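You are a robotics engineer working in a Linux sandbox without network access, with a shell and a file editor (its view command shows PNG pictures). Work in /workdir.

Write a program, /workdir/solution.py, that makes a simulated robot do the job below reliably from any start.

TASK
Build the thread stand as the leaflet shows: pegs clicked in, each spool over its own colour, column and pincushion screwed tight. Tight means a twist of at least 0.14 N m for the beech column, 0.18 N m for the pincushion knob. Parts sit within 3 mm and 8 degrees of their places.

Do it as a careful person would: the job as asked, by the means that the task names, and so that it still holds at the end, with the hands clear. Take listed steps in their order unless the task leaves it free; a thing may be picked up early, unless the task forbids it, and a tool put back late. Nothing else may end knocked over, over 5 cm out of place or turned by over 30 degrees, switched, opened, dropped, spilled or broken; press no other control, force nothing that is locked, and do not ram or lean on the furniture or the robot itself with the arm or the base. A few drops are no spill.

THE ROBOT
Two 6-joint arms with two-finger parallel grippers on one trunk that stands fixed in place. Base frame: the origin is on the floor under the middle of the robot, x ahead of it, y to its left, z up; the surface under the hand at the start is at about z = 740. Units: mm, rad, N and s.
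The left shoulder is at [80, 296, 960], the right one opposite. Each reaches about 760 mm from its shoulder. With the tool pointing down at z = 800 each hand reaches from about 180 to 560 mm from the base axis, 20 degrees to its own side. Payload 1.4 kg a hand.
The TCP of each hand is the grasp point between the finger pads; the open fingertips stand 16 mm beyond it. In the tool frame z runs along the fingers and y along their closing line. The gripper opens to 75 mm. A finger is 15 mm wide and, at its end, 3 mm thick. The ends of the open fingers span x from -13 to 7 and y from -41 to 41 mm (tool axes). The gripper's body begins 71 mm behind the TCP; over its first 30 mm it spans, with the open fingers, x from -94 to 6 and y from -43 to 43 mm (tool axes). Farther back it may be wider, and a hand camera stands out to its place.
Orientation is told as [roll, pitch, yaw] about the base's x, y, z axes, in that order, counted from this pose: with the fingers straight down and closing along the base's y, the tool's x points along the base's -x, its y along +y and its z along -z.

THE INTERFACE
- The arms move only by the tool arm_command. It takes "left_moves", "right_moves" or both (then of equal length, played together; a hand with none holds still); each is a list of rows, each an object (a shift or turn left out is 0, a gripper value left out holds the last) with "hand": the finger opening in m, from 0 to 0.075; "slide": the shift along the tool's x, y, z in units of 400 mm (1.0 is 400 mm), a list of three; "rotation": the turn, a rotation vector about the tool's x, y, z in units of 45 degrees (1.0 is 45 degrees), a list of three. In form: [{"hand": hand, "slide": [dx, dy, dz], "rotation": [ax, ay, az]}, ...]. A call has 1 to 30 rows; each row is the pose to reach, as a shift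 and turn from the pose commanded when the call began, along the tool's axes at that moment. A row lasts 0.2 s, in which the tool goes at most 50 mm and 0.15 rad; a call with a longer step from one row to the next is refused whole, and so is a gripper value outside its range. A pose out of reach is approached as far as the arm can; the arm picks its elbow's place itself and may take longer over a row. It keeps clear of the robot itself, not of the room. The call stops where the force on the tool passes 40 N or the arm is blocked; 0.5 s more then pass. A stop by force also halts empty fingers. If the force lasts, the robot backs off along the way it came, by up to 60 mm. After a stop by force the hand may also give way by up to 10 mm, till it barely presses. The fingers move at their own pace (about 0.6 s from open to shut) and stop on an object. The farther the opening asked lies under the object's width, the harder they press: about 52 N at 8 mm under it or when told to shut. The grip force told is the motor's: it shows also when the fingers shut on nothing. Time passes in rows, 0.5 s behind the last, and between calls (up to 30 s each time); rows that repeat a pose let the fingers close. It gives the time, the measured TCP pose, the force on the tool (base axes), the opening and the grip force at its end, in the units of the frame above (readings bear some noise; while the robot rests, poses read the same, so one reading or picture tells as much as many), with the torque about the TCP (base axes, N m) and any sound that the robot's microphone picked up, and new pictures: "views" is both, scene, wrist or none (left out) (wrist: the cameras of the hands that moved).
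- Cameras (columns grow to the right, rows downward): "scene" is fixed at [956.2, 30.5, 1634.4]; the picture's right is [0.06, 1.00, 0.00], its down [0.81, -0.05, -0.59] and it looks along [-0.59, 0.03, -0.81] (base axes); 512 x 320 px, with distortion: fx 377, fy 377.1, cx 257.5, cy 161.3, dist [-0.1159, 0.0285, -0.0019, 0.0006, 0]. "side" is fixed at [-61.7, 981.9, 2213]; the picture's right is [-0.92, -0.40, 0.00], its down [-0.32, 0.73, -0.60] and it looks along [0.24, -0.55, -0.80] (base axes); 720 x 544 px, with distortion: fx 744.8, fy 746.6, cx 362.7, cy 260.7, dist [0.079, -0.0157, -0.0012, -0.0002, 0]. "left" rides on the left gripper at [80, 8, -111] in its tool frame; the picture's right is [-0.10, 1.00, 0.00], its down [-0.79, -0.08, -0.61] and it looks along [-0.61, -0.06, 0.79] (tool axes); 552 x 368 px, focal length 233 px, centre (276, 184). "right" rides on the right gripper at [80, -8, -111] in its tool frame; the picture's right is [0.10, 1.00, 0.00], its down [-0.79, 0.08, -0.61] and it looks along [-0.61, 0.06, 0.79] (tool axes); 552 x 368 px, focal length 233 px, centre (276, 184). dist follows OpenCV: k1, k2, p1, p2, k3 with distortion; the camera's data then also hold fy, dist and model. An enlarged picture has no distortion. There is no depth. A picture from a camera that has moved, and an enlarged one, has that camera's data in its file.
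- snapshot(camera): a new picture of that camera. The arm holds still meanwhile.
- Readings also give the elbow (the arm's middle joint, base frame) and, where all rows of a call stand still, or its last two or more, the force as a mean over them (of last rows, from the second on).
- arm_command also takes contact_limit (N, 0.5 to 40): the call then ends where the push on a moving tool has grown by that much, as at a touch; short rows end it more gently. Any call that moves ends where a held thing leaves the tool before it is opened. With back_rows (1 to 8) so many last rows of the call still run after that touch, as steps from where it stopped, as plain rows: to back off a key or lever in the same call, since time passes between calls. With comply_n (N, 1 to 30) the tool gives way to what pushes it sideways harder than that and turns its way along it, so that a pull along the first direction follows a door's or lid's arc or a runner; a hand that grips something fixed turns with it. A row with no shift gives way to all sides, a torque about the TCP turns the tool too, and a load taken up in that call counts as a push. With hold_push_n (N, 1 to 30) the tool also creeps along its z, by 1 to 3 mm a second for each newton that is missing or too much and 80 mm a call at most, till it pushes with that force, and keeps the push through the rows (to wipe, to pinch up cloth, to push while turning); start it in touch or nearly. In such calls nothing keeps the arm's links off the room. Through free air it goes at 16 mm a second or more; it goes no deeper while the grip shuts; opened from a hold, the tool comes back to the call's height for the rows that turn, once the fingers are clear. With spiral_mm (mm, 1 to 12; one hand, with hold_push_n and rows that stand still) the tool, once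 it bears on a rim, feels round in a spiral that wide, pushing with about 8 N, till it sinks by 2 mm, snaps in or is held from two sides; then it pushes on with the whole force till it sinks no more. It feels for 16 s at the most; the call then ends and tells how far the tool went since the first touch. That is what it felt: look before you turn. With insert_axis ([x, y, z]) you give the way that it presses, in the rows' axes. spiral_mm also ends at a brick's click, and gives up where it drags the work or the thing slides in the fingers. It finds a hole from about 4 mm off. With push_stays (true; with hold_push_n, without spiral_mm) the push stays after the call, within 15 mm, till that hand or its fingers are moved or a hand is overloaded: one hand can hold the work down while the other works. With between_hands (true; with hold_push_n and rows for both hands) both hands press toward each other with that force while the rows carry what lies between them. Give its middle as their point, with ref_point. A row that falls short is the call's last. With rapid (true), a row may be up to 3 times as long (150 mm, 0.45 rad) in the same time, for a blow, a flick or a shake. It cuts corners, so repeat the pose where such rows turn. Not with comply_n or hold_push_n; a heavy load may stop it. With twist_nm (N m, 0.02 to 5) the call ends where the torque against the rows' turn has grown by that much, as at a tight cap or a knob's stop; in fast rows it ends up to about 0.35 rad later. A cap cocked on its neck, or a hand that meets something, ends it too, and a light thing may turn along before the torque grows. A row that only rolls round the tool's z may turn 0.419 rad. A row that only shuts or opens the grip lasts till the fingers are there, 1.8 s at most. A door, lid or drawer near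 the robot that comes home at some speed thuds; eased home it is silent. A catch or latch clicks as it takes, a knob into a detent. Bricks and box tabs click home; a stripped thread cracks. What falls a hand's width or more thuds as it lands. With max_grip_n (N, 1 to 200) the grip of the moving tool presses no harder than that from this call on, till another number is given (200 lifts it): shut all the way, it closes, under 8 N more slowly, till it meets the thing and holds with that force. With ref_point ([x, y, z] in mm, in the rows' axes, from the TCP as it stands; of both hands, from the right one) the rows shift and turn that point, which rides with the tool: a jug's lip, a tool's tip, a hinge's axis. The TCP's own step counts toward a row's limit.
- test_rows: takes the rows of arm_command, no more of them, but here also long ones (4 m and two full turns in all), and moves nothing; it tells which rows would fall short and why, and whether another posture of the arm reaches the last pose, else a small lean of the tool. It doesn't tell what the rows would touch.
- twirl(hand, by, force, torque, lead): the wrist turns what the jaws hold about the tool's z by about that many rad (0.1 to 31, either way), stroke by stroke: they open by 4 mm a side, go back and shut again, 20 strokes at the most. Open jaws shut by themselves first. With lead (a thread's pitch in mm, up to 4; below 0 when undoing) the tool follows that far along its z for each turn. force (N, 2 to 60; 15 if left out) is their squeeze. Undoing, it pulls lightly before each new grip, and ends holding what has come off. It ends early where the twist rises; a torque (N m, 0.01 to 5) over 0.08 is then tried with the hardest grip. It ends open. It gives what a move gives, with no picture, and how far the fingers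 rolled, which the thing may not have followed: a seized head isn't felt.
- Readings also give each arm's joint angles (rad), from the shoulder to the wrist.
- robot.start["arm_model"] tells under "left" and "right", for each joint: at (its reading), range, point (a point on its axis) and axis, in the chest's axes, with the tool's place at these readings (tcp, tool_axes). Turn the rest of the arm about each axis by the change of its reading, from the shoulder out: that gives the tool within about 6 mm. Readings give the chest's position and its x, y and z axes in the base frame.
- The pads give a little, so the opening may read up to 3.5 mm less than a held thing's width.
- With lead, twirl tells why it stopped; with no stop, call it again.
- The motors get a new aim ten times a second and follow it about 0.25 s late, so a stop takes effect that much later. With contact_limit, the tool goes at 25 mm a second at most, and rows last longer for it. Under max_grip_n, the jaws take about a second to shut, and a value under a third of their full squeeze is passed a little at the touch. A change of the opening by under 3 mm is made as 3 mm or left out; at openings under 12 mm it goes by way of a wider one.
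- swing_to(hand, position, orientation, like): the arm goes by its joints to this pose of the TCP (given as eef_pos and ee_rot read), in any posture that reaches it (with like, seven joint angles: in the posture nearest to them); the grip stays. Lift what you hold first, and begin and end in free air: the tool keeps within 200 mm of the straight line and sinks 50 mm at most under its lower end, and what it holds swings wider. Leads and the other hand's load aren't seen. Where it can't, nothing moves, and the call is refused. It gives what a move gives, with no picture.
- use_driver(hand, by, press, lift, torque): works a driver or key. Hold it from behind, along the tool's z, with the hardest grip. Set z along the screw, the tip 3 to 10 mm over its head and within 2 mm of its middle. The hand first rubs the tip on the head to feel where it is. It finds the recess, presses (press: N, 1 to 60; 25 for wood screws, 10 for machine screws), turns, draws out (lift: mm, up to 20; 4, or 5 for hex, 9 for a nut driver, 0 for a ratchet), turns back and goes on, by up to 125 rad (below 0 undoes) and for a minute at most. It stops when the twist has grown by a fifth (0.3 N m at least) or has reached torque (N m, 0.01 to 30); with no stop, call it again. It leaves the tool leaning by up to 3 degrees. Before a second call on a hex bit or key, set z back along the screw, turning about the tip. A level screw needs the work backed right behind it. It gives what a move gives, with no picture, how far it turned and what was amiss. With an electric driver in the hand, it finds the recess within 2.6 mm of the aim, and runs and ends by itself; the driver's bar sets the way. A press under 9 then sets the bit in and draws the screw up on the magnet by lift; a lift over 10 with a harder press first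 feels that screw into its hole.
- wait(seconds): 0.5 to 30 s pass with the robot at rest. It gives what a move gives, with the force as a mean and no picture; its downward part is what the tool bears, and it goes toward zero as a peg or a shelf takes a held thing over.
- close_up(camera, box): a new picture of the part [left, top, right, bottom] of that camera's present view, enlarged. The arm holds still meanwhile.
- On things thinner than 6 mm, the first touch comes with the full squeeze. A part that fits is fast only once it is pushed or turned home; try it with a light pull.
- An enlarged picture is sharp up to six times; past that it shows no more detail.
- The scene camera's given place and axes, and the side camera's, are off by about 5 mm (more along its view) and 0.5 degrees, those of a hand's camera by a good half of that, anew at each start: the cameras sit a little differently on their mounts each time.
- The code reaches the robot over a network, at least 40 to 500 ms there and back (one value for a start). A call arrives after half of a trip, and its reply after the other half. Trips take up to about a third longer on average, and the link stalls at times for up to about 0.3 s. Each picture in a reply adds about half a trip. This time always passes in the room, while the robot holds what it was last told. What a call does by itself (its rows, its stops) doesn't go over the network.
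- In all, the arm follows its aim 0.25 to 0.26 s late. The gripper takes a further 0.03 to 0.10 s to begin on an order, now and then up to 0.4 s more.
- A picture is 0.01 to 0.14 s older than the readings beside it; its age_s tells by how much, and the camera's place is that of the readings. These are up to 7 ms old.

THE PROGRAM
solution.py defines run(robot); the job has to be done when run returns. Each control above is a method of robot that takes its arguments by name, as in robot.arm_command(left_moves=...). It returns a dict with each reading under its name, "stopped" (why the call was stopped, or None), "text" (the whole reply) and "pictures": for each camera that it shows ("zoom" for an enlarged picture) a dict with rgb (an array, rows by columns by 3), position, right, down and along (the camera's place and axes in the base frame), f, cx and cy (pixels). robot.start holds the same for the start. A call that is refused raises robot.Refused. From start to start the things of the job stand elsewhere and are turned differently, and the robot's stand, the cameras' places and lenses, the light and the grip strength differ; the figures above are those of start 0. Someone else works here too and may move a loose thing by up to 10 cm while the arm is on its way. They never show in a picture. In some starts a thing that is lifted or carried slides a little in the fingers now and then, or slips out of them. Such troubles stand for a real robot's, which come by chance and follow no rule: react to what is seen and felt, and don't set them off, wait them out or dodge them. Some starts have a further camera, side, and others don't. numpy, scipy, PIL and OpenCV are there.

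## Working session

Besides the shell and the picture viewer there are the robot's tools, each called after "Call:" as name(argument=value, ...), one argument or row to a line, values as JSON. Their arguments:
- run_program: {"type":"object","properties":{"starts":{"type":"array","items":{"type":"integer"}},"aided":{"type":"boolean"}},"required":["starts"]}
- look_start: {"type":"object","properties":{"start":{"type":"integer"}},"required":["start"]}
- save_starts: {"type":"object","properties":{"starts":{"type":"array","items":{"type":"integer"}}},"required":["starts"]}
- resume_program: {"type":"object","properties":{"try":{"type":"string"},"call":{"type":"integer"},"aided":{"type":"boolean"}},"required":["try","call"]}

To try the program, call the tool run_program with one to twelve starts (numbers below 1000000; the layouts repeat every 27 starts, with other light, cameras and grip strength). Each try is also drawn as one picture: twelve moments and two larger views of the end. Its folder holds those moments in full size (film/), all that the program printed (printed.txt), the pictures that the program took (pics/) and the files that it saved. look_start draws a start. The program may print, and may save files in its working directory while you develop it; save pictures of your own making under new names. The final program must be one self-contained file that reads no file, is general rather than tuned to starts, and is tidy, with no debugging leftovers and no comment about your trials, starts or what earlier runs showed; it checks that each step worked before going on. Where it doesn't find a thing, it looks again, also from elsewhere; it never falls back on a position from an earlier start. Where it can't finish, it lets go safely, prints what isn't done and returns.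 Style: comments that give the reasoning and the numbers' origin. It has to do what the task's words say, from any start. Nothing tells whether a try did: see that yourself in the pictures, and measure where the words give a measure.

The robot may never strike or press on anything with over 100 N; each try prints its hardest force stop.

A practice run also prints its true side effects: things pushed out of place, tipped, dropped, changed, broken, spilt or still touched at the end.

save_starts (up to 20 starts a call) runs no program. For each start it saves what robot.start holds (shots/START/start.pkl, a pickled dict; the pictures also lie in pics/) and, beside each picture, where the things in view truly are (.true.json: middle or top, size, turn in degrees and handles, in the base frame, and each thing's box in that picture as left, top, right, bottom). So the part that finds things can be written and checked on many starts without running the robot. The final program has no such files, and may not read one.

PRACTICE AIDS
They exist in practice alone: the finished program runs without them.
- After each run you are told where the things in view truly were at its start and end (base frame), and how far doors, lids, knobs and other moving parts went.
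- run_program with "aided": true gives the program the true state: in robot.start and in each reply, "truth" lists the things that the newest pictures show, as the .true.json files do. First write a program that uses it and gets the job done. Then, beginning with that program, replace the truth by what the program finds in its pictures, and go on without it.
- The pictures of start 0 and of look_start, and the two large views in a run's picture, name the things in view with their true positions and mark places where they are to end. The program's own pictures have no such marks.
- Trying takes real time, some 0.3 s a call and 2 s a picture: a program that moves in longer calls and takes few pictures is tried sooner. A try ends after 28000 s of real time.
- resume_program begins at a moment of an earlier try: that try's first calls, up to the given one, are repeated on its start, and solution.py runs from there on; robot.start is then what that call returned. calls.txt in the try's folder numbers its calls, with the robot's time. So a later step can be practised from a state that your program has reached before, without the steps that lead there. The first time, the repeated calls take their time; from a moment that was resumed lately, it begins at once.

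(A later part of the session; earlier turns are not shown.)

```bash
cd /workdir && wc -l src/*.py && cat src/p8_skills.py
```

```text
    69 src/dev.py
    27 src/e1.py
    26 src/e2.py
    24 src/e3.py
    35 src/e4.py
    31 src/e5.py
    28 src/e6.py
    66 src/exp_lib.py
   173 src/p1_geometry.py
   307 src/p2_arm.py
   294 src/p3_parts.py
   247 src/p4_vision.py
   277 src/p5_bench.py
   180 src/p6_find.py
   213 src/p7_plan.py
   352 src/p8_skills.py
   173 src/p9_job.py
    83 src/vis0.py
    13 src/x_body.py
    79 src/x_col.py
    41 src/x_lib.py
    29 src/x_lying.py
    44 src/x_peg.py
    43 src/x_photo.py
    28 src/x_side.py
    28 src/x_survey.py
     8 src/x_tmp.py
    59 src/x_touch.py
  2977 total


# ---------------------------------------------------------------------------------------- taking and leaving

def shut(arm, kind):
    """Closes the fingers, and tells whether they have a part of this kind between them."""
    arm.relax(0)
    note("   shut", kind.name, arm.opening)  #dev
    return abs(arm.opening + 1.3 - kind.width) < 2.2          # the pads give by 1.3 mm


def over(pose, thing):
    """The tool's pose straight above this one at which the fingertips are clear of a thing."""
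    lowest = carry(pose, finger_points(thing.kind.width))[:, 2].min()
    return shift(max(thing.solids()[:, 4].max() + 14 - lowest, 0) * Z) @ pose


def leave(arm, part):
    """Opens the fingers round a part and draws them up."""
    arm.relax(part.kind.width + RELEASE_PLAY)
    if arm.held:
        arm.held = None
        part.attach(None)
    arm.line(over(arm.pose, part))


def miss(bench, thing):
    """A part isn't where it was thought to be: forgets it and searches for it."""
    print(f"The {thing} isn't where it was expected; looking for it.")
    bench.things.remove(thing)
    hunt(bench, thing.kind, thing.colour, thing.middle)
    raise Setback(f"the {thing} has turned up elsewhere")


def pick(bench, hold):
    """Takes a loose part. It is sighted from just above, and once more between the open fingers."""
    arm, thing, kind = hold.arm, hold.thing, hold.thing.kind
    bench.use(arm)
    for attempt in range(4):
        own, cost = rate_picks(bench, arm, thing, hold.lean)
        cost += bool(attempt) * norm(difference(thing.pose @ own, arm.pose)[:, 3:], axis=1)
        if np.isinf(cost.min()):
            raise Setback(f"the {thing} can't be taken as planned")
        grip = own[cost.argmin()]
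        step = difference(over(thing.pose @ grip, thing), arm.pose)
        if attempt and norm(step[:2]) < 6 and norm(step[3:]) < 0.12:
            break
        bench.travel(arm, over(thing.pose @ grip, thing), kind.width + PICK_PLAY)
        if not bench.spot(arm, thing, 20):
            miss(bench, thing)
    arm.line(thing.pose @ grip, 9)
    note("   down", err(arm, thing.pose @ grip))  #dev
    if not bench.spot(arm, thing, 4):
        arm.line(over(arm.pose, thing))
        miss(bench, thing)
    target = carry(thing.pose @ grip, pad(hold.lean)[None])[0]
    arm.aim(pad(hold.lean), target, 2.0, slack=2.0, kicks=4)
    note("   aimed", err(arm, thing.pose @ grip))  #dev
    if arm.locate(pad(hold.lean))[2] > target[2] + 8 or not shut(arm, kind):     # a tray's rim may stop a finger
        thing.failed.append(arm.pose[:3, 1])
        arm.relax(kind.width + PICK_PLAY)
        arm.line(over(arm.pose, thing))
        raise Setback(f"the fingers didn't get the {thing}")
    if kind is not BOBBIN and not (kind is PEG and thing.upright):        # those may stand on holders
        bench.vacant.append((thing.ground, kind.shape.radius))
    # The fingers draw the part into their middle, and square to them.
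    grasp = upended(kind, inv(arm.pose) @ thing.pose)
    grasp = about(np.cross(Y, grasp[:3, 2]), grasp[1, 2]) @ grasp
    grasp[1, 3] = 0
    arm.held, arm.source = thing, arm.pose
    thing.host, thing.own, thing.slots, thing.failed = arm, grasp, None, []
    arm.line(shift(30 * Z) @ arm.pose, 8)


def set_down(bench, arm, tool):
    """Lets go of the held part at a pose of the tool at which it touches the ground."""
    bench.use(arm)
    bench.travel(arm, shift(30 * Z) @ tool)
    arm.line(tool, 6, free=False)
    arm.lower(4)
    leave(arm, arm.held)


def rest_on(bench, arm, place, lying):
    """Stands or lays the held part on a vacant place."""
    part = arm.held
    tools, cost = rate_rests(bench, arm, part, part.own, place, lying)
    if np.isinf(cost.min()):
        raise Setback(f"the {part} can't be set down")
    set_down(bench, arm, tools[cost.argmin()])
    if not lying:
        part.pose = shift(place) @ about(Z, yaw_of(part.pose))
    if not bench.spot(arm, part, 25):
        miss(bench, part)


# ---------------------------------------------------------------------------------------- putting parts on

def watch_base(bench, arm, radius=10.0):
    """Measures the base from where the hand is. If it has been moved, finds it, and the step is planned anew."""
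    if not bench.spot_base(arm, radius):
        print("The base isn't where it was expected; looking for it.")
        withdraw(bench, arm)
        find_base(bench, arm)
        raise Setback("the base has been found again")


def sight_mouth(bench, arm, seat):
    """Where a seat's mouth is, as this hand's camera sees it now.

    Pegs and shelf have play, so a seat on one of them is measured on that part itself.
    """
    watch_base(bench, arm)
    if seat.host.kind in (PEG, SHELF) and bench.inspect(arm, seat.host) is None:
        seat.under.done = False
        withdraw(bench, arm)
        find_base(bench, arm)
        raise Setback(f"the {seat.host} doesn't show in its place")
    return carry(seat.pose, seat.kind.lead * Z[None])[0]


def hover(arm, mouth, height):
    """The tool's pose that has the held part upright and ready to be lowered onto a mouth."""
    return arm.poised(shift(mouth) @ about(Z, yaw_of(arm.held.pose)) @ inv(arm.held.own), height)


def line_up(bench, arm, seat, offset):
    """Brings the held part, upright, about 7 mm over the mouth of its seat. Returns where the mouth is."""
    part = arm.held
    for _ in range(8):
        bench.gauge(arm)
        foot = part.own[:3, 3]
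        mouth = sight_mouth(bench, arm, seat) + arm.pose[:3, :2] @ offset * (1, 1, 0)
        q = arm.solve(foot, mouth)
        aside = 260 * norm((q - arm.q)[[PITCH, YAW]])
        note("   line_up aside %.1f tilt %.1f height %.1f" % (aside, np.degrees(tilt_of(arm.tool(q) @ part.own)), part.place[2] - mouth[2]))  #dev
        if aside > 6 or tilt_of(arm.tool(q) @ part.own) > 0.035 or not 3 < part.place[2] - mouth[2] < 13:
            arm.line(hover(arm, mouth, 8), 6)
            continue
        arm.aim(foot, mouth, 0.5, height=7, slack=3.5)
        note("   aimed", 260 * (arm.solve(foot, mouth) - arm.q)[[PITCH, YAW]])  #dev
        if aside < 2.5:
            return mouth
    raise Setback(f"the {part} can't be lined up with its seat")


def enter(arm, mouth):
    """Lowers the held part onto a mouth and coaxes it in with 4 N. Tells whether it has sunk in.

    The chamfers draw it in from 2 mm off, and it then sinks by 3 mm or more. The camera may misjudge the
    depth by 2 mm, but not what the coaxing adds to it; so that counts twice.
    """
    part = arm.held
    arm.lower(part.place[2] - mouth[2] + min(part.kind.lead / 2.2, 8))
    note("   lowered", part.place - mouth, arm.force)  #dev
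    depth = first = mouth[2] - part.place[2]
    if depth < 4.5:
        arm.press(4, part.own[:3, 3], wiggle=1.0)
        note("   coaxed", part.place - mouth, arm.force)  #dev
        depth = mouth[2] - part.place[2]
    if 2 * depth - first > 3.3:
        return True
    # It stands on the rim. That tells its height, and so how far it is along the camera's line of sight.
    ray = part.place - arm.locate(arm.lens[:3, 3])
    part.pose = shift(ray * depth / ray[2]) @ part.pose
    return False


def click_in(bench, arm, seat, mouth):
    """Presses a peg harder and harder till its catch is heard to snap, or its collar is seen to be down."""
    peg = arm.held
    for force in range(8, 33, 3):                    # push fits take 5 to about 25 N
        try:
            arm.press(force, peg.own[:3, 3])
        except Setback:
            if not snapped(arm):
                raise
        note("   pressed", force, peg.place - mouth, arm.force, snapped(arm))  #dev
        if snapped(arm):
            return True
        if norm((peg.place - mouth)[:2]) > 6:        # it is on the rim after all, and swings in the fingers
            break
    arm.relax()
    bench.gauge(arm)
    depth = sight_mouth(bench, arm, seat) - peg.place
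    note("   no snap", depth)  #dev
    return depth[2] > PEG.lead - 2.5 and norm(depth[:2]) < 3


def snapped(arm):
    return "snap" in arm.heard or "click" in arm.heard


def slide_on(arm, seat):
    """Takes a part that has found its pin down along it, to just above its seat."""
    part = arm.held
    goal = shift([*part.place[:2], seat.pose[2, 3] + seat.kind.drop - 1]) @ about(Z, yaw_of(part.pose))
    goal[:2, 3] = (goal[:2, 3] + seat.pose[:2, 3]) / 2
    if part.place[2] > goal[2, 3] + 2:
        arm.line(goal @ inv(part.own), 6, free=False)
    note("   slid", part.place - seat.pose[:3, 3], arm.force)  #dev
    if part.place[2] > goal[2, 3] + 4:
        arm.press(4, part.own[:3, 3], wiggle=1.0)
        note("   coaxed", part.place - seat.pose[:3, 3], arm.force)  #dev


def put(bench, arm, seat):
    """Puts the held part on its seat and lets go of it."""
    part, kind = arm.held, seat.kind
    bench.use(arm)
    bench.gauge(arm)
    tools, cost = rate_places(bench, arm, kind, part.own, seat.pose)
    if np.isinf(cost.min()):
        raise Setback(f"the {part} can't be put on as it is held")
    bench.travel(arm, arm.poised(shift(kind.lead * Z) @ tools[cost.argmin()], 20))
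    # The camera is least sure along its line of sight, so later tries feel along the tool's x first.
    for offset in ((0, 0), (0, 0), (0, 0), (1.5, 0), (-1.5, 0), (0, 1.3), (0, -1.3), (3, 0), (-3, 0)):
        mouth, arm.heard = line_up(bench, arm, seat, offset), ""
        if enter(arm, mouth):
            watch_base(bench, arm)
            if kind is not PEG or click_in(bench, arm, seat, mouth):
                break
        note("   MISSED", offset)  #dev
        arm.line(shift(15 * Z) @ arm.pose, 6, free=False)
    else:
        raise Setback(f"the {part} doesn't go on")
    if kind is not PEG:
        slide_on(arm, seat)
    yaw = kind.least_turn(yaw_of(inv(seat.pose) @ part.pose))
    seat.part, arm.held, part.host, part.own, part.home = part, None, seat.host, seat.own @ about(Z, yaw), seat.own
    leave(arm, part)


def excess(bench, arm, seat):
    """How far a part stands above its seat. If it shows there from no side, the seat is open again."""
    part, heights = seat.part, []
    for yaw in (None, 0.8, -0.8):
        if yaw:
            bench.face(arm, part.middle, 230, yaw, 0.4)
        watch_base(bench, arm, 15)
        if seat.host.kind is SHELF:                  # it may have spun
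            bench.inspect(arm, seat.host)
        height = bench.inspect(arm, part, seat.kind.lead)
        note("   excess", height)  #dev
        if height is not None:
            heights.append(height)
            if height < HOME:
                break
    if not heights:
        seat.part = None
        miss(bench, part)
    return heights[-1]


def reach_for(bench, arm, part, lean, yaw):
    """Takes the open fingers down round a mounted part."""
    bench.use(arm)
    bench.travel(arm, over(shift(part.place) @ grips(part.kind, lean, yaw), part), part.kind.width + RELEASE_PLAY)
    for _ in range(2):
        watch_base(bench, arm, 15)
        goal = shift(part.place + part.kind.drop / 2 * Z) @ grips(part.kind, lean, yaw)
        if norm(difference(goal, arm.pose)[:2]) < 4:
            break
        arm.line(over(goal, part))
    arm.line(goal, 9)


def press_home(bench, seat):
    """Takes a part that has stuck on its way down, and presses it on."""
    part = seat.part
    arm, lean, yaw = best_grip(bench, part)
    reach_for(bench, arm, part, lean, yaw)
    if shut(arm, part.kind):
        arm.press(25 if part.kind is PEG else 8, pad(lean), wiggle=1.0)
    leave(arm, part)


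# ---------------------------------------------------------------------------------------- turning

def turning(bench, part, push, piece):
    """Turns a mounted part clockwise, stroke after stroke, pressing it down. Yields the arm after each piece."""
    kind = part.kind
    arm, lean, first, last = best_stroke(bench, part)
    note("   strokes", arm.side, np.degrees([lean, first, last]))  #dev
    count = max(1, round((first - last) / piece))
    piece = (first - last) / count
    reach_for(bench, arm, part, lean, first)
    while shut(arm, kind):
        axis, start = shift(part.place), arm.pose
        for done in range(count):
            angles = -piece * (done + ease(int(piece / 0.09) + 2))
            arm.bear_along(arm.joints(axis @ about(Z, angles) @ inv(axis) @ start), push, pad(lean))
            note("   piece", done, err(arm, axis @ about(Z, angles[-1]) @ inv(axis) @ start), state(arm))  #dev
            yield arm, piece
        arm.relax(kind.width + RELEASE_PLAY)
        watch_base(bench, arm, 20)
        yaws = last + (first - last) * ease(int((first - last) / 0.09) + 2)
        arm.glide(arm.joints(shift(part.place + kind.drop / 2 * Z) @ grips(kind, lean, yaws)))
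    raise Setback(f"the fingers didn't get the {part}")


def screw(bench, seat):
    """Screws a part down till the twist is well past what counts as tight."""
    part, turned, idle = seat.part, 0.0, []
    for arm, piece in turning(bench, part, 7.0, 0.5):
        turned += piece
        twist = arm.moment[2] - np.median(idle or [0.15])
        if twist > 1.6 * part.kind.twist or turned > 60:
            break
        idle.append(arm.moment[2])
    note("   screwed", turned, twist, "crack" in arm.heard)  #dev
    leave(arm, part)
    if turned > 60:
        raise Setback(f"the {part} doesn't get tight")


def turn_base(bench, column, angle):
    """Turns the base clockwise by its column, which only tightens that further."""
    for arm, piece in turning(bench, column, 0.0, 0.3):
        bench.base.pose, bench.base.slots = bench.base.pose @ about(Z, -piece), None
        angle -= piece
        if angle < piece / 2:
            break
    leave(arm, column)
    watch_base(bench, arm, 25)


def true_up(bench, seat):
    """Turns the shelf, which spins freely on the column, till its pins stand as the leaflet shows them."""
    shelf = seat.part
    arm, lean, yaw = best_grip(bench, shelf, -seat.skew)
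    reach_for(bench, arm, shelf, lean, yaw)
    if shut(arm, SHELF):
        watch_base(bench, arm)
        bench.inspect(arm, shelf)
        axis = shift(shelf.place)
        turns = axis @ about(Z, -seat.skew * ease(8)) @ inv(axis)
        arm.glide(arm.joints(turns @ arm.pose), free=False)
        shelf.pose = turns[-1] @ shelf.pose
    leave(arm, shelf)
    watch_base(bench, arm)
    bench.inspect(arm, shelf)
    note("   trued", np.degrees(seat.skew))  #dev


def withdraw(bench, arm):
    """Takes a hand, with what it holds, straight up till it is higher than the stand."""
    if arm.gripping and not arm.held:
        arm.relax(arm.opening + RELEASE_PLAY)
    lowest = carry(arm.pose, bench.bulk(arm, arm.WIDEST))[:, 2].min()
    if lowest < bench.top + 15:
        arm.line(shift((bench.top + 20 - lowest) * Z) @ arm.pose, free=False)
```

```bash
cd /workdir && cat src/p9_job.py && cat ed.py
```

```text
# ---------------------------------------------------------------------------------------- the job

EASY = 5.0          # a transfer that costs more than this is worth turning the base for
SKEW = 0.06         # the shelf is left turned by no more than this: less than half of the 8 degrees allowed
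PATIENCE = 14       # the steps that may pass without a part being finished


def leaflet(bench):
    """All seats in the leaflet's order. The heights are those of the faces that the parts come to rest on."""
    colours = bench.discs or list(HUES)
    column = Seat(COLUMN, bench.base, 3.3 * Z)
    pegs = [Seat(PEG, bench.base, socket + 1.3 * Z) for socket in SOCKETS]
    spools = [Seat(SPOOL, peg, 19 * Z, colour) for peg, colour in zip(pegs, colours)]
    # In the leaflet's view from above, one of the shelf's pins is opposite the red spool.
    shelf = Seat(SHELF, column, 70.6 * Z, yaw=np.pi + 2 * np.pi / 5 * colours.index("red"))
    bobbins = [Seat(BOBBIN, shelf, pin + 6.9 * Z) for pin in SHELF_PINS]
    return [column, *pegs, *spools, shelf, *bobbins, Seat(CUSHION, column, 92.6 * Z)]


def helpful_turn(bench, seats, options, present):
    """The least turn of the base that makes a seat easy, or else the one that helps most; None if none helps."""
    pose, best = bench.base.pose, (present - 2, None)
    for angle in np.arange(0.3, 2 * np.pi, 0.3):
        bench.base.pose = pose @ about(Z, -angle)
        found = transfers(bench, seats, options)
        if found and found[0][0] < best[0] - 0.3:
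            best = (found[0][0], angle)
        if best[1] and best[0] < EASY - 2:
            break
    bench.base.pose = pose
    return best[1]


def vacancies(bench, thing):
    """The flat places that are free for a part. The one where it has fallen over is among them."""
    radius, solids = thing.kind.shape.radius, bench.solids(thing)
    places = [place for place, size in bench.vacant if size > radius - 6 and gap(place[None] + 5 * Z, solids) > radius + 10]
    if thing.host:
        return places
    return [place for place in places if norm(place - thing.place) > 30] if thing.upright else [thing.ground, *places]


def stop_over(bench, seats, options):
    """Stands a part that can't go straight to its seat on the vacant place from which it goes on best.

    A part that can't be stood up either is laid down anew, in a way that is handier.
    """
    ways = []
    for lying in (True,) if seats[0].kind is PEG else (False, True):
        for thing in {hold.thing for hold in options if not (lying and hold.thing.upright)}:
            for place in vacancies(bench, thing):
                cost, hold = cheapest([hold for hold in options if hold.thing is thing],
                                      lambda hold: rate_rests(bench, hold.arm, thing, hold.grasp, place, lying))
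                if hold and lying:                   # a hand that leans far is at ease 550 mm from its shoulder
                    ways.append((cost + abs(norm((place - hold.arm.mount[:3, 3])[:2]) - 550) / 50, hold, place, lying))
                elif hold:
                    onward = transfers(bench, seats, holds(bench, [Thing(thing.kind, shift(place), thing.colour)]))
                    ways.append((cost + (onward[0][0] if onward else 20), hold, place, lying))
        if ways:
            break
    else:
        raise Setback(f"no way is found to bring the {seats[0]} to its place")
    _, hold, place, lying = min(ways, key=lambda way: way[0])
    note("stop over", hold.thing, hold.arm.side, hold.lean, place, lying)  #dev
    if not hold.arm.held:
        pick(bench, hold)
        bench.gauge(hold.arm)
    rest_on(bench, hold.arm, place, lying)


def finish(bench, seat):
    """Makes sure that a part which has been put on is home, and tight if it is screwed."""
    if seat.kind.twist:
        screw(bench, seat)
    if excess(bench, bench.working, seat) >= HOME:
        if seat.kind.twist:
            raise Setback(f"the {seat} is tight but not down")
        press_home(bench, seat)
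    else:
        seat.done = True
        print(f"The {seat} is on.")


def advance(bench, seats):
    """Takes one step towards filling the open seats of the kind that comes first."""
    kind = next(seat.kind for seat in seats if not seat.done)
    shelf = next(seat for seat in seats if seat.kind is SHELF)
    seats = [seat for seat in seats if seat.kind is kind and not seat.done]
    for seat in seats:
        if seat.part:
            return finish(bench, seat)
    if kind is CUSHION and abs(shelf.skew) > SKEW and not bench.working.held:
        note("true up", np.degrees(shelf.skew))  #dev
        return true_up(bench, shelf)
    things = [thing for thing in bench.things if any(seat.takes(thing) for seat in seats)]
    if not things:
        return hunt(bench, kind, seats[0].colour)
    options = holds(bench, things)
    # A part that has to be held at more than 45 degrees is first stood up; a peg can't stand.
    direct = [hold for hold in options if kind is PEG or hold.grasp[2, 2] < -0.7]
    found = transfers(bench, seats, direct)
    note("PLAN", kind.name, now(), [(round(cost, 1), hold.arm.side, hold.lean and round(np.degrees(hold.lean))) for cost, hold, _ in found])  #dev
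    easy = [one for one in found if one[0] < EASY]
    if direct and not easy and kind in (PEG, SPOOL):
        angle = helpful_turn(bench, seats, direct, found[0][0] if found else np.inf)
        if angle:
            note("turn base", angle)  #dev
            return turn_base(bench, next(thing for thing in bench.things if thing.kind is COLUMN), angle)
    if not found:
        return stop_over(bench, seats, options)
    _, hold, seat = easy[-1] if easy else found[0]        # the hardest first, while it has few neighbours
    if not hold.arm.held:
        pick(bench, hold)
    put(bench, hold.arm, seat)


def recover(bench):
    """After a setback: takes the working hand up into free air, and searches for what it has lost."""
    arm = bench.working
    if arm is None:
        return
    arm.relax()
    lost = arm.held if arm.held and arm.opening < arm.held.kind.width / 2 else None
    if lost:
        lost.attach(None)
        arm.held = None
    withdraw(bench, arm)
    if lost:
        miss(bench, lost)


def persist(bench, step, finished):
    """Repeats a step, with a recovery after each setback, till finished() holds. Tells whether it came to that."""
    patience, shaken = PATIENCE, False
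    while patience > 0 and not finished():
        try:
            if shaken:
                shaken = False
                recover(bench)
            step()
            patience -= 1
        except (Setback, bench.Refused) as setback:
            print(f"Setback: {setback}.")
            note("SETBACK", setback, now())  #dev
            patience, shaken = patience - getattr(setback, "weight", 1), True
    return finished()


def clear_away(bench):
    """Puts back what is still held and takes both hands away from the stand."""
    for arm in sorted(bench.arms, key=lambda arm: arm is not bench.working):
        withdraw(bench, arm)
        if arm.held:
            set_down(bench, arm, arm.source)
        bench.park(arm)
    bench.clear = True


def run(robot):
    robot = spy(robot)  #dev
    bench = Bench(robot)
    watch(bench)  #dev
    ready = persist(bench, lambda: survey(bench), lambda: bench.surveyed)
    seats = leaflet(bench)
    for count in range(1, len(seats) + 1):
        ready = ready and persist(bench, lambda: advance(bench, seats), lambda: sum(seat.done for seat in seats) >= count)
        ready = ready and not enough(bench, seats)  #dev
    persist(bench, lambda: clear_away(bench), lambda: bench.clear)
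    left = [str(seat) for seat in seats if not seat.done]
    print("Not done: " + ", ".join(left) + "." if left else "The thread stand is built.")
    note("END", now())  #dev
def sub(f,a,b):
    import glob
    f=glob.glob(f'/workdir/src/{f}*.py')[0]; s=open(f).read(); assert s.count(a)==1,(f,a,s.count(a)); open(f,'w').write(s.replace(a,b))
def between(f,a,b,new):
    import glob
    f=glob.glob(f'/workdir/src/{f}*.py')[0]; s=open(f).read(); i=s.index(a); j=s.index(b,i+1) if b else len(s); open(f,'w').write(s[:i]+new+s[j:])
```

```bash
cd /workdir && cat src/p2_arm.py
```

```text
# ---------------------------------------------------------------------------------------- calibration

class Calibration:
    """A Kalman filter over the errors of both arms and the places of the things that stand upright.

    A thing stays put and level while a camera moves round it; that is all the filter goes by.
    """

    OFFSET, SAG = slice(0, 6), slice(6, 9)
    MOUNT, CAMERA, STRETCH = (slice(first, first + 6) for first in (9, 15, 21))      # a shift and a turn each
    # The spreads cover the errors that the robot's description owns up to: 2 to 6 degrees at the
    # hand, and about 3 mm and 0.3 degrees at its camera's mount.
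    SPREAD = np.r_[np.repeat([0.05, 0.015, 10.0, 0.025, 3.0, 0.005], [6, 3, 3, 3, 3, 3]), 12, 2, 2, 0.003, 0.016, 0.012]
    # What the model leaves unexplained in one sighting (mm and rad).
    UNEXPLAINED = np.diag(np.repeat([1.0, 0.003], 3) ** 2)
    # Nothing shows where the whole scene stands, or how it is turned. So the left arm's mount sets that.
    DATUM = [HEADING, 9, 10, 14]

    def __init__(self):
        self.state = np.zeros(0)
        self.covariance = np.zeros((0, 0))

    def enrol(self, values, spreads):
        """Adds unknowns and returns their indices."""
        slots = len(self.state) + np.arange(len(values))
        self.state = np.r_[self.state, values]
        self.covariance = np.pad(self.covariance, (0, len(values)))
        self.loosen(slots, spreads)
        return slots

    def loosen(self, slots, spreads):
        self.covariance[slots, slots] += np.square(spreads)

    def update(self, slots, misfit, noise, gate=30.0):
        """Makes misfit(state[slots]) small. Returns False, and changes nothing, if it is past belief."""
        state = self.state
        for _ in range(3):
            values = misfit(state[slots] + np.vstack([0 * slots, 1e-5 * np.eye(len(slots))]))
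            slope = (values[1:] - values[0]).T / 1e-5
            surprise = slope @ (state - self.state)[slots] - values[0]
            cross = self.covariance[:, slots] @ slope.T
            weight = inv(slope @ cross[slots] + noise)
            state = self.state + cross @ weight @ surprise
        if surprise @ weight @ surprise > gate:
            return False
        self.state = state
        self.covariance -= cross @ weight @ cross.T
        self.covariance = (self.covariance + self.covariance.T) / 2
        return True


# ---------------------------------------------------------------------------------------- the arms

class Arm:
    """One arm, steered joint by joint.

    Friction makes each joint trail its command by a nearly constant angle, a centimetre or more at the
    hand. So a command leads the wanted angle by that lag, which is learnt from move to move.
    """

    LAG = np.array([0.013, 0.033, 0.027, 0.026, 0.022, 0.020])   # read off free moves
    STIFFNESS = np.array([70.0, 76.0, 76.0, 9.0, 9.0, 4.8])      # N m / rad, from pressing on the table
    # The readings are the motors'. Against the hand camera's picture, a motor runs ahead of its link by
    # a share of its own lag, and by its gear's play.
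    WIND_UP = np.array([0.13, 0.055, 0.055, 0.10, 0.11, 0.11])
    PLAY = np.array([0.0022, 0.0, 0.0, 0.0007, 0.0013, 0.0013])
    KICK_YIELD = 0.45                                            # a joint moves by this share of a kick's excess
    WIDEST = 75.0

    def __init__(self, robot, side, calibration):
        self.robot, self.side, self.calibration = robot, side, calibration
        self.sign = 1.0 if side == "left" else -1.0
        self.mount = shift(np.round(robot.start["chest position"]) + MOUNT * [1, self.sign, 1])
        spreads = Calibration.SPREAD.copy()
        spreads[Calibration.DATUM] *= 0.0 if side == "left" else 1.4
        self.slots = calibration.enrol(0 * spreads, spreads)
        self.lags = np.array([self.LAG, self.LAG])               # going up and going down
        self.kicks = 0.006 + self.lags                           # the least kicks that move the joints
        self.command, self.adrift = None, True                   # in joint angles; adrift while it is only a guess
        self.read(robot.start)
        self.held, self.source = None, None                      # what it carries, and its pose when it took that
        self.gripping = False                                    # whether the fingers are told to shut
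        self.cast = np.zeros(2)                                  # the camera's colour cast
        self.heard = ""
        picture = robot.start["pictures"][side]
        camera = shift(picture["position"])
        axes = np.transpose([picture[name] for name in ("right", "down", "along")])
        camera[:3, :3] = Rotation.from_matrix(axes).as_matrix()
        self.lens = inv(self.mount @ chain(self.reading)) @ camera
        self.focal, self.centre = picture["f"], np.array([picture["cx"], picture["cy"]])
        self.size = np.array(np.shape(picture["rgb"])[1::-1])

    def read(self, reply):
        """Takes the joint angles from a reply. They come in steps of 0.1 degree; the position refines them."""
        raw = reply[self.side + "_joint angles"]
        q = np.array([-self.sign * raw[0], raw[1], raw[3], raw[4],
                      self.sign * (raw[5] - np.pi / 2), self.sign * raw[6]])
        told = shift(reply[self.side + "_eef_pos"])
        told[:3, :3] = Rotation.from_euler("xyz", reply[self.side + "_ee_rot"]).as_matrix()
        weights = 1 / np.repeat([0.1, 0.0006], 3)
        slope = jacobian(q) * weights[:, None]
        error = difference(told @ DOWN, self.mount @ chain(q)) * weights
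        self.reading = q + np.linalg.solve(slope.T @ slope + np.eye(6) / 0.0006 ** 2, slope.T @ error)
        self.command = self.reading if self.command is None else self.command
        load = self.command - self.reading
        self.q = self.reading - self.WIND_UP * load - self.PLAY * np.tanh(load / 0.003)
        self.opening = reply[self.side + "_width"]
        self.force = np.array(reply[self.side + "_force"])
        self.moment = np.array(reply[self.side + "_moment"])

    # ---- where the hand truly is

    @staticmethod
    def true_angles(errors, q):
        """The links' angles with the motors' offsets and the sag under the arm's weight."""
        unfolded = unfold(q)
        hand = -130 * np.sin(unfolded[..., 3])          # the hand's weight acts about 130 mm below the wrist
        whole = unfolded[..., 1] + hand
        levers = np.stack([whole, whole - UPPER_ARM * np.sin(q[..., SHOULDER]), hand], -1) / 400
        angles = q + errors[..., Calibration.OFFSET]
        angles[..., SHOULDER:YAW] += errors[..., Calibration.SAG] * levers
        return angles

    def true_mount(self, errors, q):
        """The mount's pose. Over the elbow's last 0.65 rad to stretched, it seems to move by up to 15 mm and a degree."""
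        stretch = np.maximum(1 - (q[..., ELBOW, None] - STRAIGHT) / 0.65, 0)
        error = errors[..., Calibration.MOUNT] + stretch * errors[..., Calibration.STRETCH]
        return self.mount @ shift(error[..., :3]) @ turn(error[..., 3:])

    def true_lens(self, errors):
        error = errors[..., Calibration.CAMERA]
        return shift(error[..., :3]) @ self.lens @ turn(error[..., 3:])

    def true_tool(self, errors, q):
        return self.true_mount(errors, q) @ chain(self.true_angles(errors, q))

    @property
    def errors(self):
        return self.calibration.state[self.slots]

    def tool(self, q=None):
        return self.true_tool(self.errors, self.q if q is None else q)

    pose = property(tool)

    def locate(self, point, q=None):
        """Where a point of the tool is in the room."""
        return carry(self.tool(q), point[None])[..., 0, :]

    def joints(self, pose):
        """The angles at which the tool truly has this pose."""
        q = unchain(inv(self.mount) @ pose)
        for share in (1, 0.7, 0.7, 0.7, 0.7):
            q = q + share * (unchain(inv(self.true_mount(self.errors, q)) @ pose) - self.true_angles(self.errors, q))
        return q

    def margin(self, pose):
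        """The leeway at this pose, less 0.1 for each millimetre past the first three that the arm falls short of it."""
        q = self.joints(pose)
        return leeway(q) - 0.1 * np.maximum(norm((self.tool(q) - pose)[..., :3, 3], axis=-1) - 3, 0)

    # ---- commands

    def resume(self):
        """Makes the command known again, at the start or after a stop, without moving the hand."""
        pose = self.mount @ chain(self.reading)
        angles = Rotation.from_matrix((pose @ DOWN)[:3, :3]).as_euler("xyz")
        try:
            reply = self.robot.swing_to(hand=self.side, position=pose[:3, 3].tolist(), orientation=angles.tolist())
        except self.robot.Refused:                # too near the robot's body; the guess will do to get away
            note("      resume refused")  #dev
            return
        self.command, self.adrift = self.reading, False
        self.read(reply)

    def play(self, commands, opening=None):
        """Sends joint commands, a row each, split where a row would pass 50 mm or 0.15 rad."""
        if self.adrift:
            self.resume()
        before = self.q  #dev
        rows = [self.command]
        for command in np.clip(commands, LOWEST, HIGHEST):
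            step = difference(chain(command), chain(rows[-1]))
            count = int(max(norm(step[:3]) / 47, norm(step[3:]) / 0.142)) + 1
            rows.extend(np.linspace(rows[-1], command, count + 1)[1:])
        for first in range(1, len(rows), 30):
            batch = np.array(rows[first:first + 30])
            steps = difference(inv(chain(self.command)) @ chain(batch), np.eye(4))
            moves = [{"slide": (step[:3] / 400).tolist(), "rotation": (step[3:] / (np.pi / 4)).tolist()}
                     for step in steps]
            if opening is not None:
                moves[0]["hand"], self.gripping = min(opening, self.WIDEST) / 1000, opening == 0
            reply = self.robot.arm_command(**{self.side + "_moves": moves})
            trouble = reply["stopped"] or ("out of reach" in reply["text"] and "out of reach")
            self.command, self.adrift = (None, True) if trouble else (batch[-1], self.adrift)
            self.read(reply)
            played(self, before, batch)  #dev
            self.heard += reply["text"]
            if trouble:
                raise Setback(f"the {self.side} arm was stopped: {trouble}")

    def lead(self, path):
        """The commands that make the joints follow a path, and the way each joint's last run went."""
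        steps = np.diff(np.vstack([self.q, path]), axis=0)
        sense = np.sign(steps) * (abs(steps).sum(0) > 0.004)      # smaller steps can't be made this way
        for row in range(1, len(sense)):
            sense[row] = np.where(abs(steps[row]) > 1e-5, sense[row], sense[row - 1])
        lags = np.where(sense > 0, self.lags[0], self.lags[1]) * sense
        last_run = (np.cumprod(sense[::-1] == sense[-1], axis=0) * steps[::-1]).sum(0)
        return np.vstack([self.q + 0.7 * lags[0], path + lags]), last_run

    def glide(self, path, opening=None, free=True):
        """Follows joint angles, a row each, and ends without load. A move through free air tells the lags."""
        commands, last_run = self.lead(path)
        self.play([*commands, commands[-1], commands[-1], path[-1]], opening)
        if free:
            short = np.clip((path[-1] - self.q) * np.sign(last_run), -0.01, 0.01)
            self.lags += 0.5 * short * np.array([last_run > 0.015, last_run < -0.015])
            self.lags = np.clip(self.lags, 0.3 * self.LAG, 2 * self.LAG)

    def bear_along(self, path, force, point):
        """Follows joint angles while a point of the tool presses down, and stays under that load."""
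        commands, _ = self.lead(path)
        commands += [self.bearing(force, point, q) for q in (self.q, *path)]
        self.play([*commands, commands[-1]])

    def relax(self, opening=None):
        """Takes all load off the joints; then, if an opening is given, moves the fingers."""
        if self.adrift or (abs(self.command - self.q) > 0.5 * self.LAG).any():
            self.play([self.q] * 2)
        if opening is not None:
            self.play([self.q] * 4, opening)

    def line(self, pose, speed=12.0, **options):
        """Takes the tool straight to a pose, by speed mm a row at most."""
        start = self.tool()
        step = difference(pose, start)
        count = int(1.5 * max(norm(step[:3]), 320 * norm(step[3:])) / speed) + 2
        poses = displaced(start, np.outer(ease(count), step))
        self.glide(fold(unfold(self.joints(poses)), least_bend=0.18), **options)

    # The last millimetres. A joint that is led slowly sticks and then jumps by 2 to 6 mm at the hand, but a
    # short kick moves it by less. Heading and elbow rest meanwhile: the wrist does the aiming, which tilts
    # the hand by a degree at most, and the shoulder alone swings the hand down on a known arc.

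    def poised(self, pose, height):
        """The tool's pose from which the shoulder alone lowers it by height to this pose."""
        q = self.joints(pose)
        q[SHOULDER] += height / jacobian(q)[2, SHOULDER]
        return self.tool(q)

    def solve(self, point, target):
        """The angles that take a point of the tool to a target by shoulder and wrist alone."""
        q, free = self.q.copy(), [SHOULDER, PITCH, YAW]
        for _ in range(4):
            slope = (self.locate(point, q + 1e-5 * np.eye(6)[free]) - self.locate(point, q)).T / 1e-5
            q[free] += np.linalg.solve(slope, target - self.locate(point, q))
        return q

    def kick(self, step):
        """Moves joints by a few milliradians, with a command that lasts for one row only."""
        start, sense = self.q, np.sign(step)
        ways = np.array([sense > 0, sense < 0])
        kick = (self.kicks * ways).sum(0) + np.minimum(abs(step), 0.02) / self.KICK_YIELD
        self.play([start + sense * kick, start + step, start + step])
        short = np.clip(abs(step) - sense * (self.q - start), -0.004, 0.004)
        self.kicks = np.clip(self.kicks + ways * 0.4 * short / self.KICK_YIELD, 0.5 * self.LAG, 2.2 * self.LAG)

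    def aim(self, point, target, within, height=0.0, slack=1.0, kicks=8):
        """Brings a point of the tool onto the shoulder's arc through a target, height (give or take slack) above it."""
        for _ in range(kicks):
            step = self.solve(point, target) - self.q
            rise = -jacobian(self.q)[2, SHOULDER]
            step[SHOULDER] -= height / rise
            # The fingertips are 260 mm from the wrist.
            step *= abs(step) * (0, rise / slack, 0, 260 / within, 260 / within, 0) > 1
            if not step.any():
                break
            self.kick(step)

    def bearing(self, force, point, q):
        """The commands' share that makes a point of the tool press down with a force."""
        slope = (self.locate(point, q + 1e-5 * np.eye(6)) - self.locate(point, q))[:, 2] / 1e-5
        return -force * slope / 1000 / self.STIFFNESS

    def lower(self, height):
        """Swings the hand down by the shoulder alone. What stops it short bears 0.4 N for each millimetre."""
        step = -height / jacobian(self.q)[2, SHOULDER]
        self.play(self.q + np.outer(self.lags[0, SHOULDER] + step * np.minimum(np.arange(7) / 4, 1), np.eye(6)[SHOULDER]))

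    def press(self, force, point, wiggle=0.0):
        """Presses a point of the tool down on what it touches, while the wrist urges it round with wiggle N."""
        command = self.q + self.bearing(force, point, self.q) + self.lags[0] * np.eye(6)[SHOULDER]
        rows = list(np.linspace(self.command, command, 4)[1:])
        if wiggle:
            # Once round, once back, and then fading, so that a wrist that is free ends where it began.
            ring = (circle(1.0, 6) @ np.eye(6)[[PITCH, YAW]])[[*range(6), *range(5, -1, -1), 4, 2, 0, 4, 2, 0]]
            sizes = np.outer(np.r_[np.ones(12), np.linspace(0.95, 0.55, 6)], self.LAG + 0.26 * wiggle / self.STIFFNESS)
            rows.extend(command + sizes * ring)
        self.play([*rows, command, command])


def ease(count):
    """Shares of a way for count rows, with a gentle start and end."""
    return (1 - np.cos(np.linspace(0, np.pi, count + 1)[1:])) / 2
```

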